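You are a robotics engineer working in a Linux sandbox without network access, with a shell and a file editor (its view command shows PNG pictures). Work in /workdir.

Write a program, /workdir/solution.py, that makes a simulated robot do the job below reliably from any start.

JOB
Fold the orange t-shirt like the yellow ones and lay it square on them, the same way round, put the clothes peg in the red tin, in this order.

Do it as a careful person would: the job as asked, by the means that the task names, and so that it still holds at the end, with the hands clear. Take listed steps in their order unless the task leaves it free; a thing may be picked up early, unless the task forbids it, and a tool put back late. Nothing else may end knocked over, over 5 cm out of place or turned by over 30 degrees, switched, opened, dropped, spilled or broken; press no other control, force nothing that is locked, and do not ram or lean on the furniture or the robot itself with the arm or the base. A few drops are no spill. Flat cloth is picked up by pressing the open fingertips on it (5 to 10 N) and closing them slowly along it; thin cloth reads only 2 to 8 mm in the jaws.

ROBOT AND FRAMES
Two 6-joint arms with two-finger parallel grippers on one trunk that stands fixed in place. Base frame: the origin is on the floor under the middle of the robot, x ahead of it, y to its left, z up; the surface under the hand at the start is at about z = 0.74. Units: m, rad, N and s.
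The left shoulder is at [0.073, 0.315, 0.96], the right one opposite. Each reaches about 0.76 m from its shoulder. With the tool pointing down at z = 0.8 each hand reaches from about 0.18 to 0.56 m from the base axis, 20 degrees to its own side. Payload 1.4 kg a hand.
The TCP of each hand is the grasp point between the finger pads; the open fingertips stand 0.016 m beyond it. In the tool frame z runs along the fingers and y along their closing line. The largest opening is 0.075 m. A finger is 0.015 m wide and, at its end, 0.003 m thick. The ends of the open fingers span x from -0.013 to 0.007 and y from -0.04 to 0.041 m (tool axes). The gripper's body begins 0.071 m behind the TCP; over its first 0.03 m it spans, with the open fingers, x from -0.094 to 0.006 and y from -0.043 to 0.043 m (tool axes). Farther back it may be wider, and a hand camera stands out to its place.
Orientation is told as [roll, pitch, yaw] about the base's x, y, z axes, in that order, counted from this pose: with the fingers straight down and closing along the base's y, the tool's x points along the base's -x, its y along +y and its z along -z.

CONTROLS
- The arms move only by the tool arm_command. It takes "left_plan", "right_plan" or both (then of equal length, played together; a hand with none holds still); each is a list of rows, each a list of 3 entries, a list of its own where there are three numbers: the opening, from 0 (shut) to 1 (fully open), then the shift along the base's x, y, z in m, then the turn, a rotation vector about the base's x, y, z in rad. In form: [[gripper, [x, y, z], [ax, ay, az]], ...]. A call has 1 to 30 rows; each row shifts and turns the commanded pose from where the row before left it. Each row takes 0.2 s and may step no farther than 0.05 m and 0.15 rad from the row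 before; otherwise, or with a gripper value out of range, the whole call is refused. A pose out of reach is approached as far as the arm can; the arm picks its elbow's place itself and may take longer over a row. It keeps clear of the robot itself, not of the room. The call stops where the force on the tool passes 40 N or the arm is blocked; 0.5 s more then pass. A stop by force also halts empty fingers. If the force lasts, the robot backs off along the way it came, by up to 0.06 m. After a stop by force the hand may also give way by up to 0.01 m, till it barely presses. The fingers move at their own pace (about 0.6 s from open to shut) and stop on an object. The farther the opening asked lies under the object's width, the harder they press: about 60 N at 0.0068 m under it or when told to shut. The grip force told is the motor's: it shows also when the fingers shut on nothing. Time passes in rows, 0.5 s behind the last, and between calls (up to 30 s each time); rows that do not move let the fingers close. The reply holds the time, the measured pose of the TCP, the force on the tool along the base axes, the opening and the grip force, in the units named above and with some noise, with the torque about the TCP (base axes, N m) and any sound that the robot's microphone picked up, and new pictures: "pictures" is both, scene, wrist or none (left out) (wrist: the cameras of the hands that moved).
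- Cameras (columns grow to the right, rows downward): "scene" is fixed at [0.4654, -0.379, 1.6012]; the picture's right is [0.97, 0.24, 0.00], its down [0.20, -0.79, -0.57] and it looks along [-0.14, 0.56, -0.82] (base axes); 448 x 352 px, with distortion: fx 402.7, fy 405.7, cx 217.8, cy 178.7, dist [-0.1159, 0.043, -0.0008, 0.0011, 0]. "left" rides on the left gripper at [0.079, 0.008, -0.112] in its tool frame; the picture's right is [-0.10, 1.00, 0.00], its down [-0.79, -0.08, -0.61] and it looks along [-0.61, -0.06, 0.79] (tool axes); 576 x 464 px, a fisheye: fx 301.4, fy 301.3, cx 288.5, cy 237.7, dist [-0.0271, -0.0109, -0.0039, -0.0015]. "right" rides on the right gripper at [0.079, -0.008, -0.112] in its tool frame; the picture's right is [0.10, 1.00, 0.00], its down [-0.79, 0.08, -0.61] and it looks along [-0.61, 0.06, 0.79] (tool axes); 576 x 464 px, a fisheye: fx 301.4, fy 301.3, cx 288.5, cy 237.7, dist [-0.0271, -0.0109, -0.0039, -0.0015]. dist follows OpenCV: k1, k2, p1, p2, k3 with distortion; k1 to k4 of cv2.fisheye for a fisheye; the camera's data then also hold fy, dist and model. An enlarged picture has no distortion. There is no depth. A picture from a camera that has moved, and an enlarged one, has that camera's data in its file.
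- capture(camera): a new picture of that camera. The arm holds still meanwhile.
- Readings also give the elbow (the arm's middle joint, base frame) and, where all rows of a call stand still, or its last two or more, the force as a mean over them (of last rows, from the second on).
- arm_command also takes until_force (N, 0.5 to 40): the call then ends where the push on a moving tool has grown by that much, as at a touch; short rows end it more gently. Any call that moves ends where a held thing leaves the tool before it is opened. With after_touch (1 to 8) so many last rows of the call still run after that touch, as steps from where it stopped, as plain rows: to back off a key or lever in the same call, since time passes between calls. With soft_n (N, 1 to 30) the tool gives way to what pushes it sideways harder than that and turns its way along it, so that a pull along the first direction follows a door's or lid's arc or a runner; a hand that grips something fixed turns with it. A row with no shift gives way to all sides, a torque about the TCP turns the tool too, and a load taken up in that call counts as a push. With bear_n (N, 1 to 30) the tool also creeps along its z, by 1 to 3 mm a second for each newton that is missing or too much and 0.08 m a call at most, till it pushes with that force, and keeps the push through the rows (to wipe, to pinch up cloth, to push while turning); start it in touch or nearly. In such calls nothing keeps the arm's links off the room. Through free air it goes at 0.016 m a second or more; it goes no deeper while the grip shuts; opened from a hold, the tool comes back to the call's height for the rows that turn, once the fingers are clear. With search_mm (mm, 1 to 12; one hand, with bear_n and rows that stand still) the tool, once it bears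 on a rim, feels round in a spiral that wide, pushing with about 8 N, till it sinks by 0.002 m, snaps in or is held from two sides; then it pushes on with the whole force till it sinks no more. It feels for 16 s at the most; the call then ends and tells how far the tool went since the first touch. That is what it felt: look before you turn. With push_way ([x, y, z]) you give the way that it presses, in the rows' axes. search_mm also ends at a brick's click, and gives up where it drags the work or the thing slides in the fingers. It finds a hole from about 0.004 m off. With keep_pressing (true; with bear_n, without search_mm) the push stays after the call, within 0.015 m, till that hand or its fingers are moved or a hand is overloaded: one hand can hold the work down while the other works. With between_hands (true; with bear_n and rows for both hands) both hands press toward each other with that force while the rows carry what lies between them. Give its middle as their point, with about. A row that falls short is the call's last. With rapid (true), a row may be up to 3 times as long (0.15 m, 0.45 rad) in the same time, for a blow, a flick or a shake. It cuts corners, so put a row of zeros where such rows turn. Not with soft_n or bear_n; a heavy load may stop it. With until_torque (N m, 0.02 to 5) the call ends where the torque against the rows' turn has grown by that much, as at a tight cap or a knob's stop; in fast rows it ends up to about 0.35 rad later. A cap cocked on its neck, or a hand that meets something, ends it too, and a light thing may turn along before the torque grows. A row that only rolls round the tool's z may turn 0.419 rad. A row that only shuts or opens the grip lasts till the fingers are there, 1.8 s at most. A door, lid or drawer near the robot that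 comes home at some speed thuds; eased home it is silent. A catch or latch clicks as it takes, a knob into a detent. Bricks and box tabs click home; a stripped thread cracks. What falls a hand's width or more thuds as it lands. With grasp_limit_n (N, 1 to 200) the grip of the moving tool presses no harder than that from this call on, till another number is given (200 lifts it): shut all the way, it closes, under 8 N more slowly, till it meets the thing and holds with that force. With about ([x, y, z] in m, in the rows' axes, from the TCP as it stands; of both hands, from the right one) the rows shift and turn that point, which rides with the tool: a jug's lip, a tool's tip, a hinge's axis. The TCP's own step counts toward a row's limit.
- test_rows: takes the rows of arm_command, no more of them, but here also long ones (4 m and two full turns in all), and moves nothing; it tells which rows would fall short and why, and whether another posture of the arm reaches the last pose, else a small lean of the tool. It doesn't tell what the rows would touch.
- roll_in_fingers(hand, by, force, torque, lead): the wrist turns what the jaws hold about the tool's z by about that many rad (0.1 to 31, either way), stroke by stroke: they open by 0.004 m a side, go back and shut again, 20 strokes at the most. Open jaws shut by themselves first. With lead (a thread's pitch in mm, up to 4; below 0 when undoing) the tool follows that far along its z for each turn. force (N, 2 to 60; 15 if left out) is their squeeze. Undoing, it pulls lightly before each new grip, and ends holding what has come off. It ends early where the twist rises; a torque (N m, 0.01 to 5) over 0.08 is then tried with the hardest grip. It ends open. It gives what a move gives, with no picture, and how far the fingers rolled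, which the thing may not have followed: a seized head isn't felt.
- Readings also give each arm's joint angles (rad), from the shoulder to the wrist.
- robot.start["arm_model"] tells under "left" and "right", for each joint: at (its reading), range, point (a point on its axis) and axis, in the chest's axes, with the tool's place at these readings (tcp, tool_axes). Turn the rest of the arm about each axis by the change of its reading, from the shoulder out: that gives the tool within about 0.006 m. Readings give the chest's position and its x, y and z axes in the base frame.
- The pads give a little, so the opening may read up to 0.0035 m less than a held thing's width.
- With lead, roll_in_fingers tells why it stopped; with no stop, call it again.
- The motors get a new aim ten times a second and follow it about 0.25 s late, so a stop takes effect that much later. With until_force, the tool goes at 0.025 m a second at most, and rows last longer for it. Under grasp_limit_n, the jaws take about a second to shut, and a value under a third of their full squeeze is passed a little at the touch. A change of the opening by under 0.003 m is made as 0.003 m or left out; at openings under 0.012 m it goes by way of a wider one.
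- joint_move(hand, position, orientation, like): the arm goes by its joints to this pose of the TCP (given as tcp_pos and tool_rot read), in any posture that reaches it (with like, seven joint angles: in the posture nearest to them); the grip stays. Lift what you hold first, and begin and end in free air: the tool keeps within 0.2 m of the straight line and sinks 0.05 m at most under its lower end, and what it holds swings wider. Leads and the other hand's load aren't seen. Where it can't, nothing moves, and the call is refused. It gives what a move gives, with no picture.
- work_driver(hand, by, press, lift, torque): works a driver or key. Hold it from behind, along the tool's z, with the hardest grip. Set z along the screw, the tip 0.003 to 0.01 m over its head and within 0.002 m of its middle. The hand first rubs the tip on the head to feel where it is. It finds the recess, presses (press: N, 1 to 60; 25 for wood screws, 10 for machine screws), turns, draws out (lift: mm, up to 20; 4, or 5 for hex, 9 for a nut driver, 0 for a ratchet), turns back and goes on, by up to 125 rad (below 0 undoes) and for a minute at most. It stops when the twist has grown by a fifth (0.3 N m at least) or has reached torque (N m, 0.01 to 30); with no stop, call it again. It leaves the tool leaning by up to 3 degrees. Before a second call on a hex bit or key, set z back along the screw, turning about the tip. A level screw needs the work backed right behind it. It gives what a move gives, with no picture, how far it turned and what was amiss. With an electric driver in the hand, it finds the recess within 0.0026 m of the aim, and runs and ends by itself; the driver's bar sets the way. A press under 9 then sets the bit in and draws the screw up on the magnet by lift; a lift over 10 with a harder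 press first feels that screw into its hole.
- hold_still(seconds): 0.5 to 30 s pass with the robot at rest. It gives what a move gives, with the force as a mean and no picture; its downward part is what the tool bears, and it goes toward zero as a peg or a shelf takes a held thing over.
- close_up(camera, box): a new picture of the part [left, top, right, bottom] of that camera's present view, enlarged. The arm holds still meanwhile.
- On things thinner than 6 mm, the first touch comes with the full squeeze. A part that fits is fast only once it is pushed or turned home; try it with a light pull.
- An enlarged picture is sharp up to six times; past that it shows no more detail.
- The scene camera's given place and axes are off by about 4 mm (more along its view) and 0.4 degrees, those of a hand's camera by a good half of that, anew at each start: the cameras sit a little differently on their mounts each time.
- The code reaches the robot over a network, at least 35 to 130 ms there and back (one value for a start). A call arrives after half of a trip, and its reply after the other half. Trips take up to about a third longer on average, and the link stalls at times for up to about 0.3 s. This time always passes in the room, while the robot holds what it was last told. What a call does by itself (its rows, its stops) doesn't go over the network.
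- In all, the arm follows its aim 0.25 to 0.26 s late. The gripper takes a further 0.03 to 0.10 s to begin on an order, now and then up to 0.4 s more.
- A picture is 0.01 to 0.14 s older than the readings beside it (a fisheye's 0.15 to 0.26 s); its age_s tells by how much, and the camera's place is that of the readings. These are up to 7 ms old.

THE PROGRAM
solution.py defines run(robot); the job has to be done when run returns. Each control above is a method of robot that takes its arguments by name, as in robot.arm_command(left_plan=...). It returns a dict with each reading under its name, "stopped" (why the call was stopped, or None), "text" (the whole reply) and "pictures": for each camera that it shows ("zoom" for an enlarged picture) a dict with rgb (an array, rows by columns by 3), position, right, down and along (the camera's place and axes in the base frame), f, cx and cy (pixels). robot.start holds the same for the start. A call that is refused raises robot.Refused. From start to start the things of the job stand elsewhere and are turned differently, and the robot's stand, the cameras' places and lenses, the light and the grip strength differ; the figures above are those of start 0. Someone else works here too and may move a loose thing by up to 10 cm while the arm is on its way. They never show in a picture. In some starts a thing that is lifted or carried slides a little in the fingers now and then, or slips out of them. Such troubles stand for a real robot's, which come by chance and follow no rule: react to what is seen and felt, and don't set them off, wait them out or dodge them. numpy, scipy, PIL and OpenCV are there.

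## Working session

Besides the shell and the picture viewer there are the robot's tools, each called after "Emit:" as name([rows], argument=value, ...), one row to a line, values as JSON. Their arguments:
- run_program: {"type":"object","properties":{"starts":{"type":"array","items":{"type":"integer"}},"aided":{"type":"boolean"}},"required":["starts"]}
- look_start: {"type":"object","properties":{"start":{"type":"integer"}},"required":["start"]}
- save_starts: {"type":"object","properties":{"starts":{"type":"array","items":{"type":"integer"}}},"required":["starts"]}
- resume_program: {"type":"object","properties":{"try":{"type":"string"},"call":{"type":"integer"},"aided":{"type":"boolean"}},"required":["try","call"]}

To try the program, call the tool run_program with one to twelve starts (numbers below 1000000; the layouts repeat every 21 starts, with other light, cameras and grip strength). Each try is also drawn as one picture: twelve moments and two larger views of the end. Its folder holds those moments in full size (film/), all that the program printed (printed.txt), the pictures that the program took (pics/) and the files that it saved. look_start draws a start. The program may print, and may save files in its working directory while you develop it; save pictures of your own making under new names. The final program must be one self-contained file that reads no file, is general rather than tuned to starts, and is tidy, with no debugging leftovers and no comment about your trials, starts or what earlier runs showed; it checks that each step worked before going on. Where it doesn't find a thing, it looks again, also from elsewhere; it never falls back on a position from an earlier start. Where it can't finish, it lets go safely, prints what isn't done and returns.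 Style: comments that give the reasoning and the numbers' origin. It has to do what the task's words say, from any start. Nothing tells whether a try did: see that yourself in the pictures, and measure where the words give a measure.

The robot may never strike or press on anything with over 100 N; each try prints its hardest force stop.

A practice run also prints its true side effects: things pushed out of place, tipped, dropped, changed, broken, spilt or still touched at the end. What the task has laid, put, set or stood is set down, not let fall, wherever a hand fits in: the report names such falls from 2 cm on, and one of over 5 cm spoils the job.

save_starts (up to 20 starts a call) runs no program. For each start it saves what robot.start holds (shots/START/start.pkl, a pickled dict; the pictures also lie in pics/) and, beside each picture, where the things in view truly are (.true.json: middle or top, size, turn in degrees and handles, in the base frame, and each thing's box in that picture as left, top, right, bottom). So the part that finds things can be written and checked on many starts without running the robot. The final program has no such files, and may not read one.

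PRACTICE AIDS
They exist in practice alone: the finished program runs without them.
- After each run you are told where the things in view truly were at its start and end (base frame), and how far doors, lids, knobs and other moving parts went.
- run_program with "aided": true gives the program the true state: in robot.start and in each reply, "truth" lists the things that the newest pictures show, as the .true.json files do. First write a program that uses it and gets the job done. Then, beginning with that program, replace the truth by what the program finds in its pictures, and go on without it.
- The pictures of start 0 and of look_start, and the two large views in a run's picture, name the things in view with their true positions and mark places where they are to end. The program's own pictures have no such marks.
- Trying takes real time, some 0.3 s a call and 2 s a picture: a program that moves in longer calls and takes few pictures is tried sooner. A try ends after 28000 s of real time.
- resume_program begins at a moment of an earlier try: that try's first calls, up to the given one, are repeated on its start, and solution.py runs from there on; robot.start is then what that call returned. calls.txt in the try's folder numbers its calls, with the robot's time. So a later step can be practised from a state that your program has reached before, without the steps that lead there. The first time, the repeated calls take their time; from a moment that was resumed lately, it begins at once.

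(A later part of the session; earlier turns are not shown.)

View /workdir/dev/o.png

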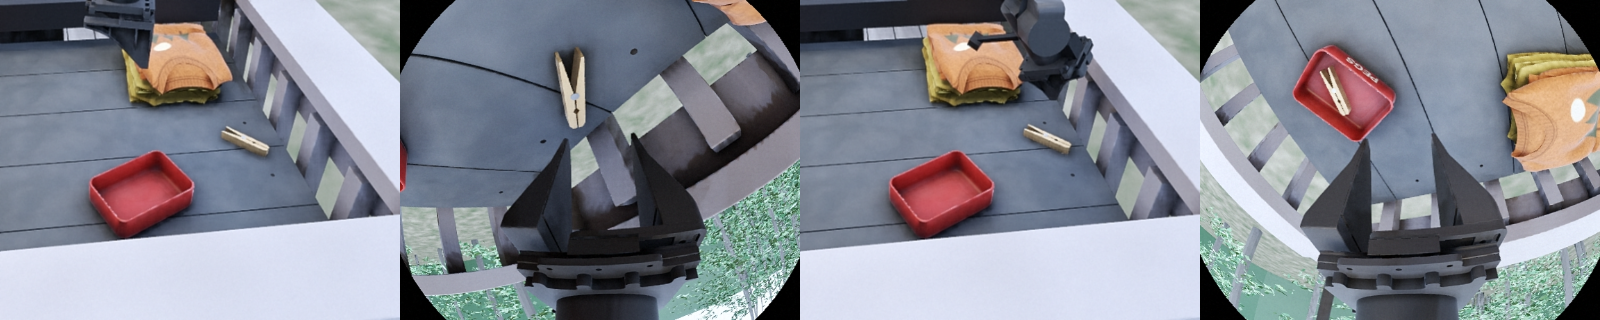

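```bash
cd /workdir && md5sum solution.py dev/fin/final.py dev/fin/final_run51.py 2>/dev/null; python3 -m py_compile solution.py && echo compiles; wc -l solution.py; grep -nE "open\(|pickle|truth|imwrite|np\.save|\.save\(|np\.load|imread" solution.py || echo "no file access / no truth use"; grep -nE "^(import|from) " solution.py
```

```text
a4f41d4dea5eb19c52d701b92a57ba7a  solution.py
a4f41d4dea5eb19c52d701b92a57ba7a  dev/fin/final.py
a4f41d4dea5eb19c52d701b92a57ba7a  dev/fin/final_run51.py
compiles
1338 solution.py
no file access / no truth use
17:from collections import namedtuple
19:import cv2
20:import numpy as np
21:from scipy import ndimage
22:from scipy.optimize import least_squares
23:from scipy.spatial.transform import Rotation
```

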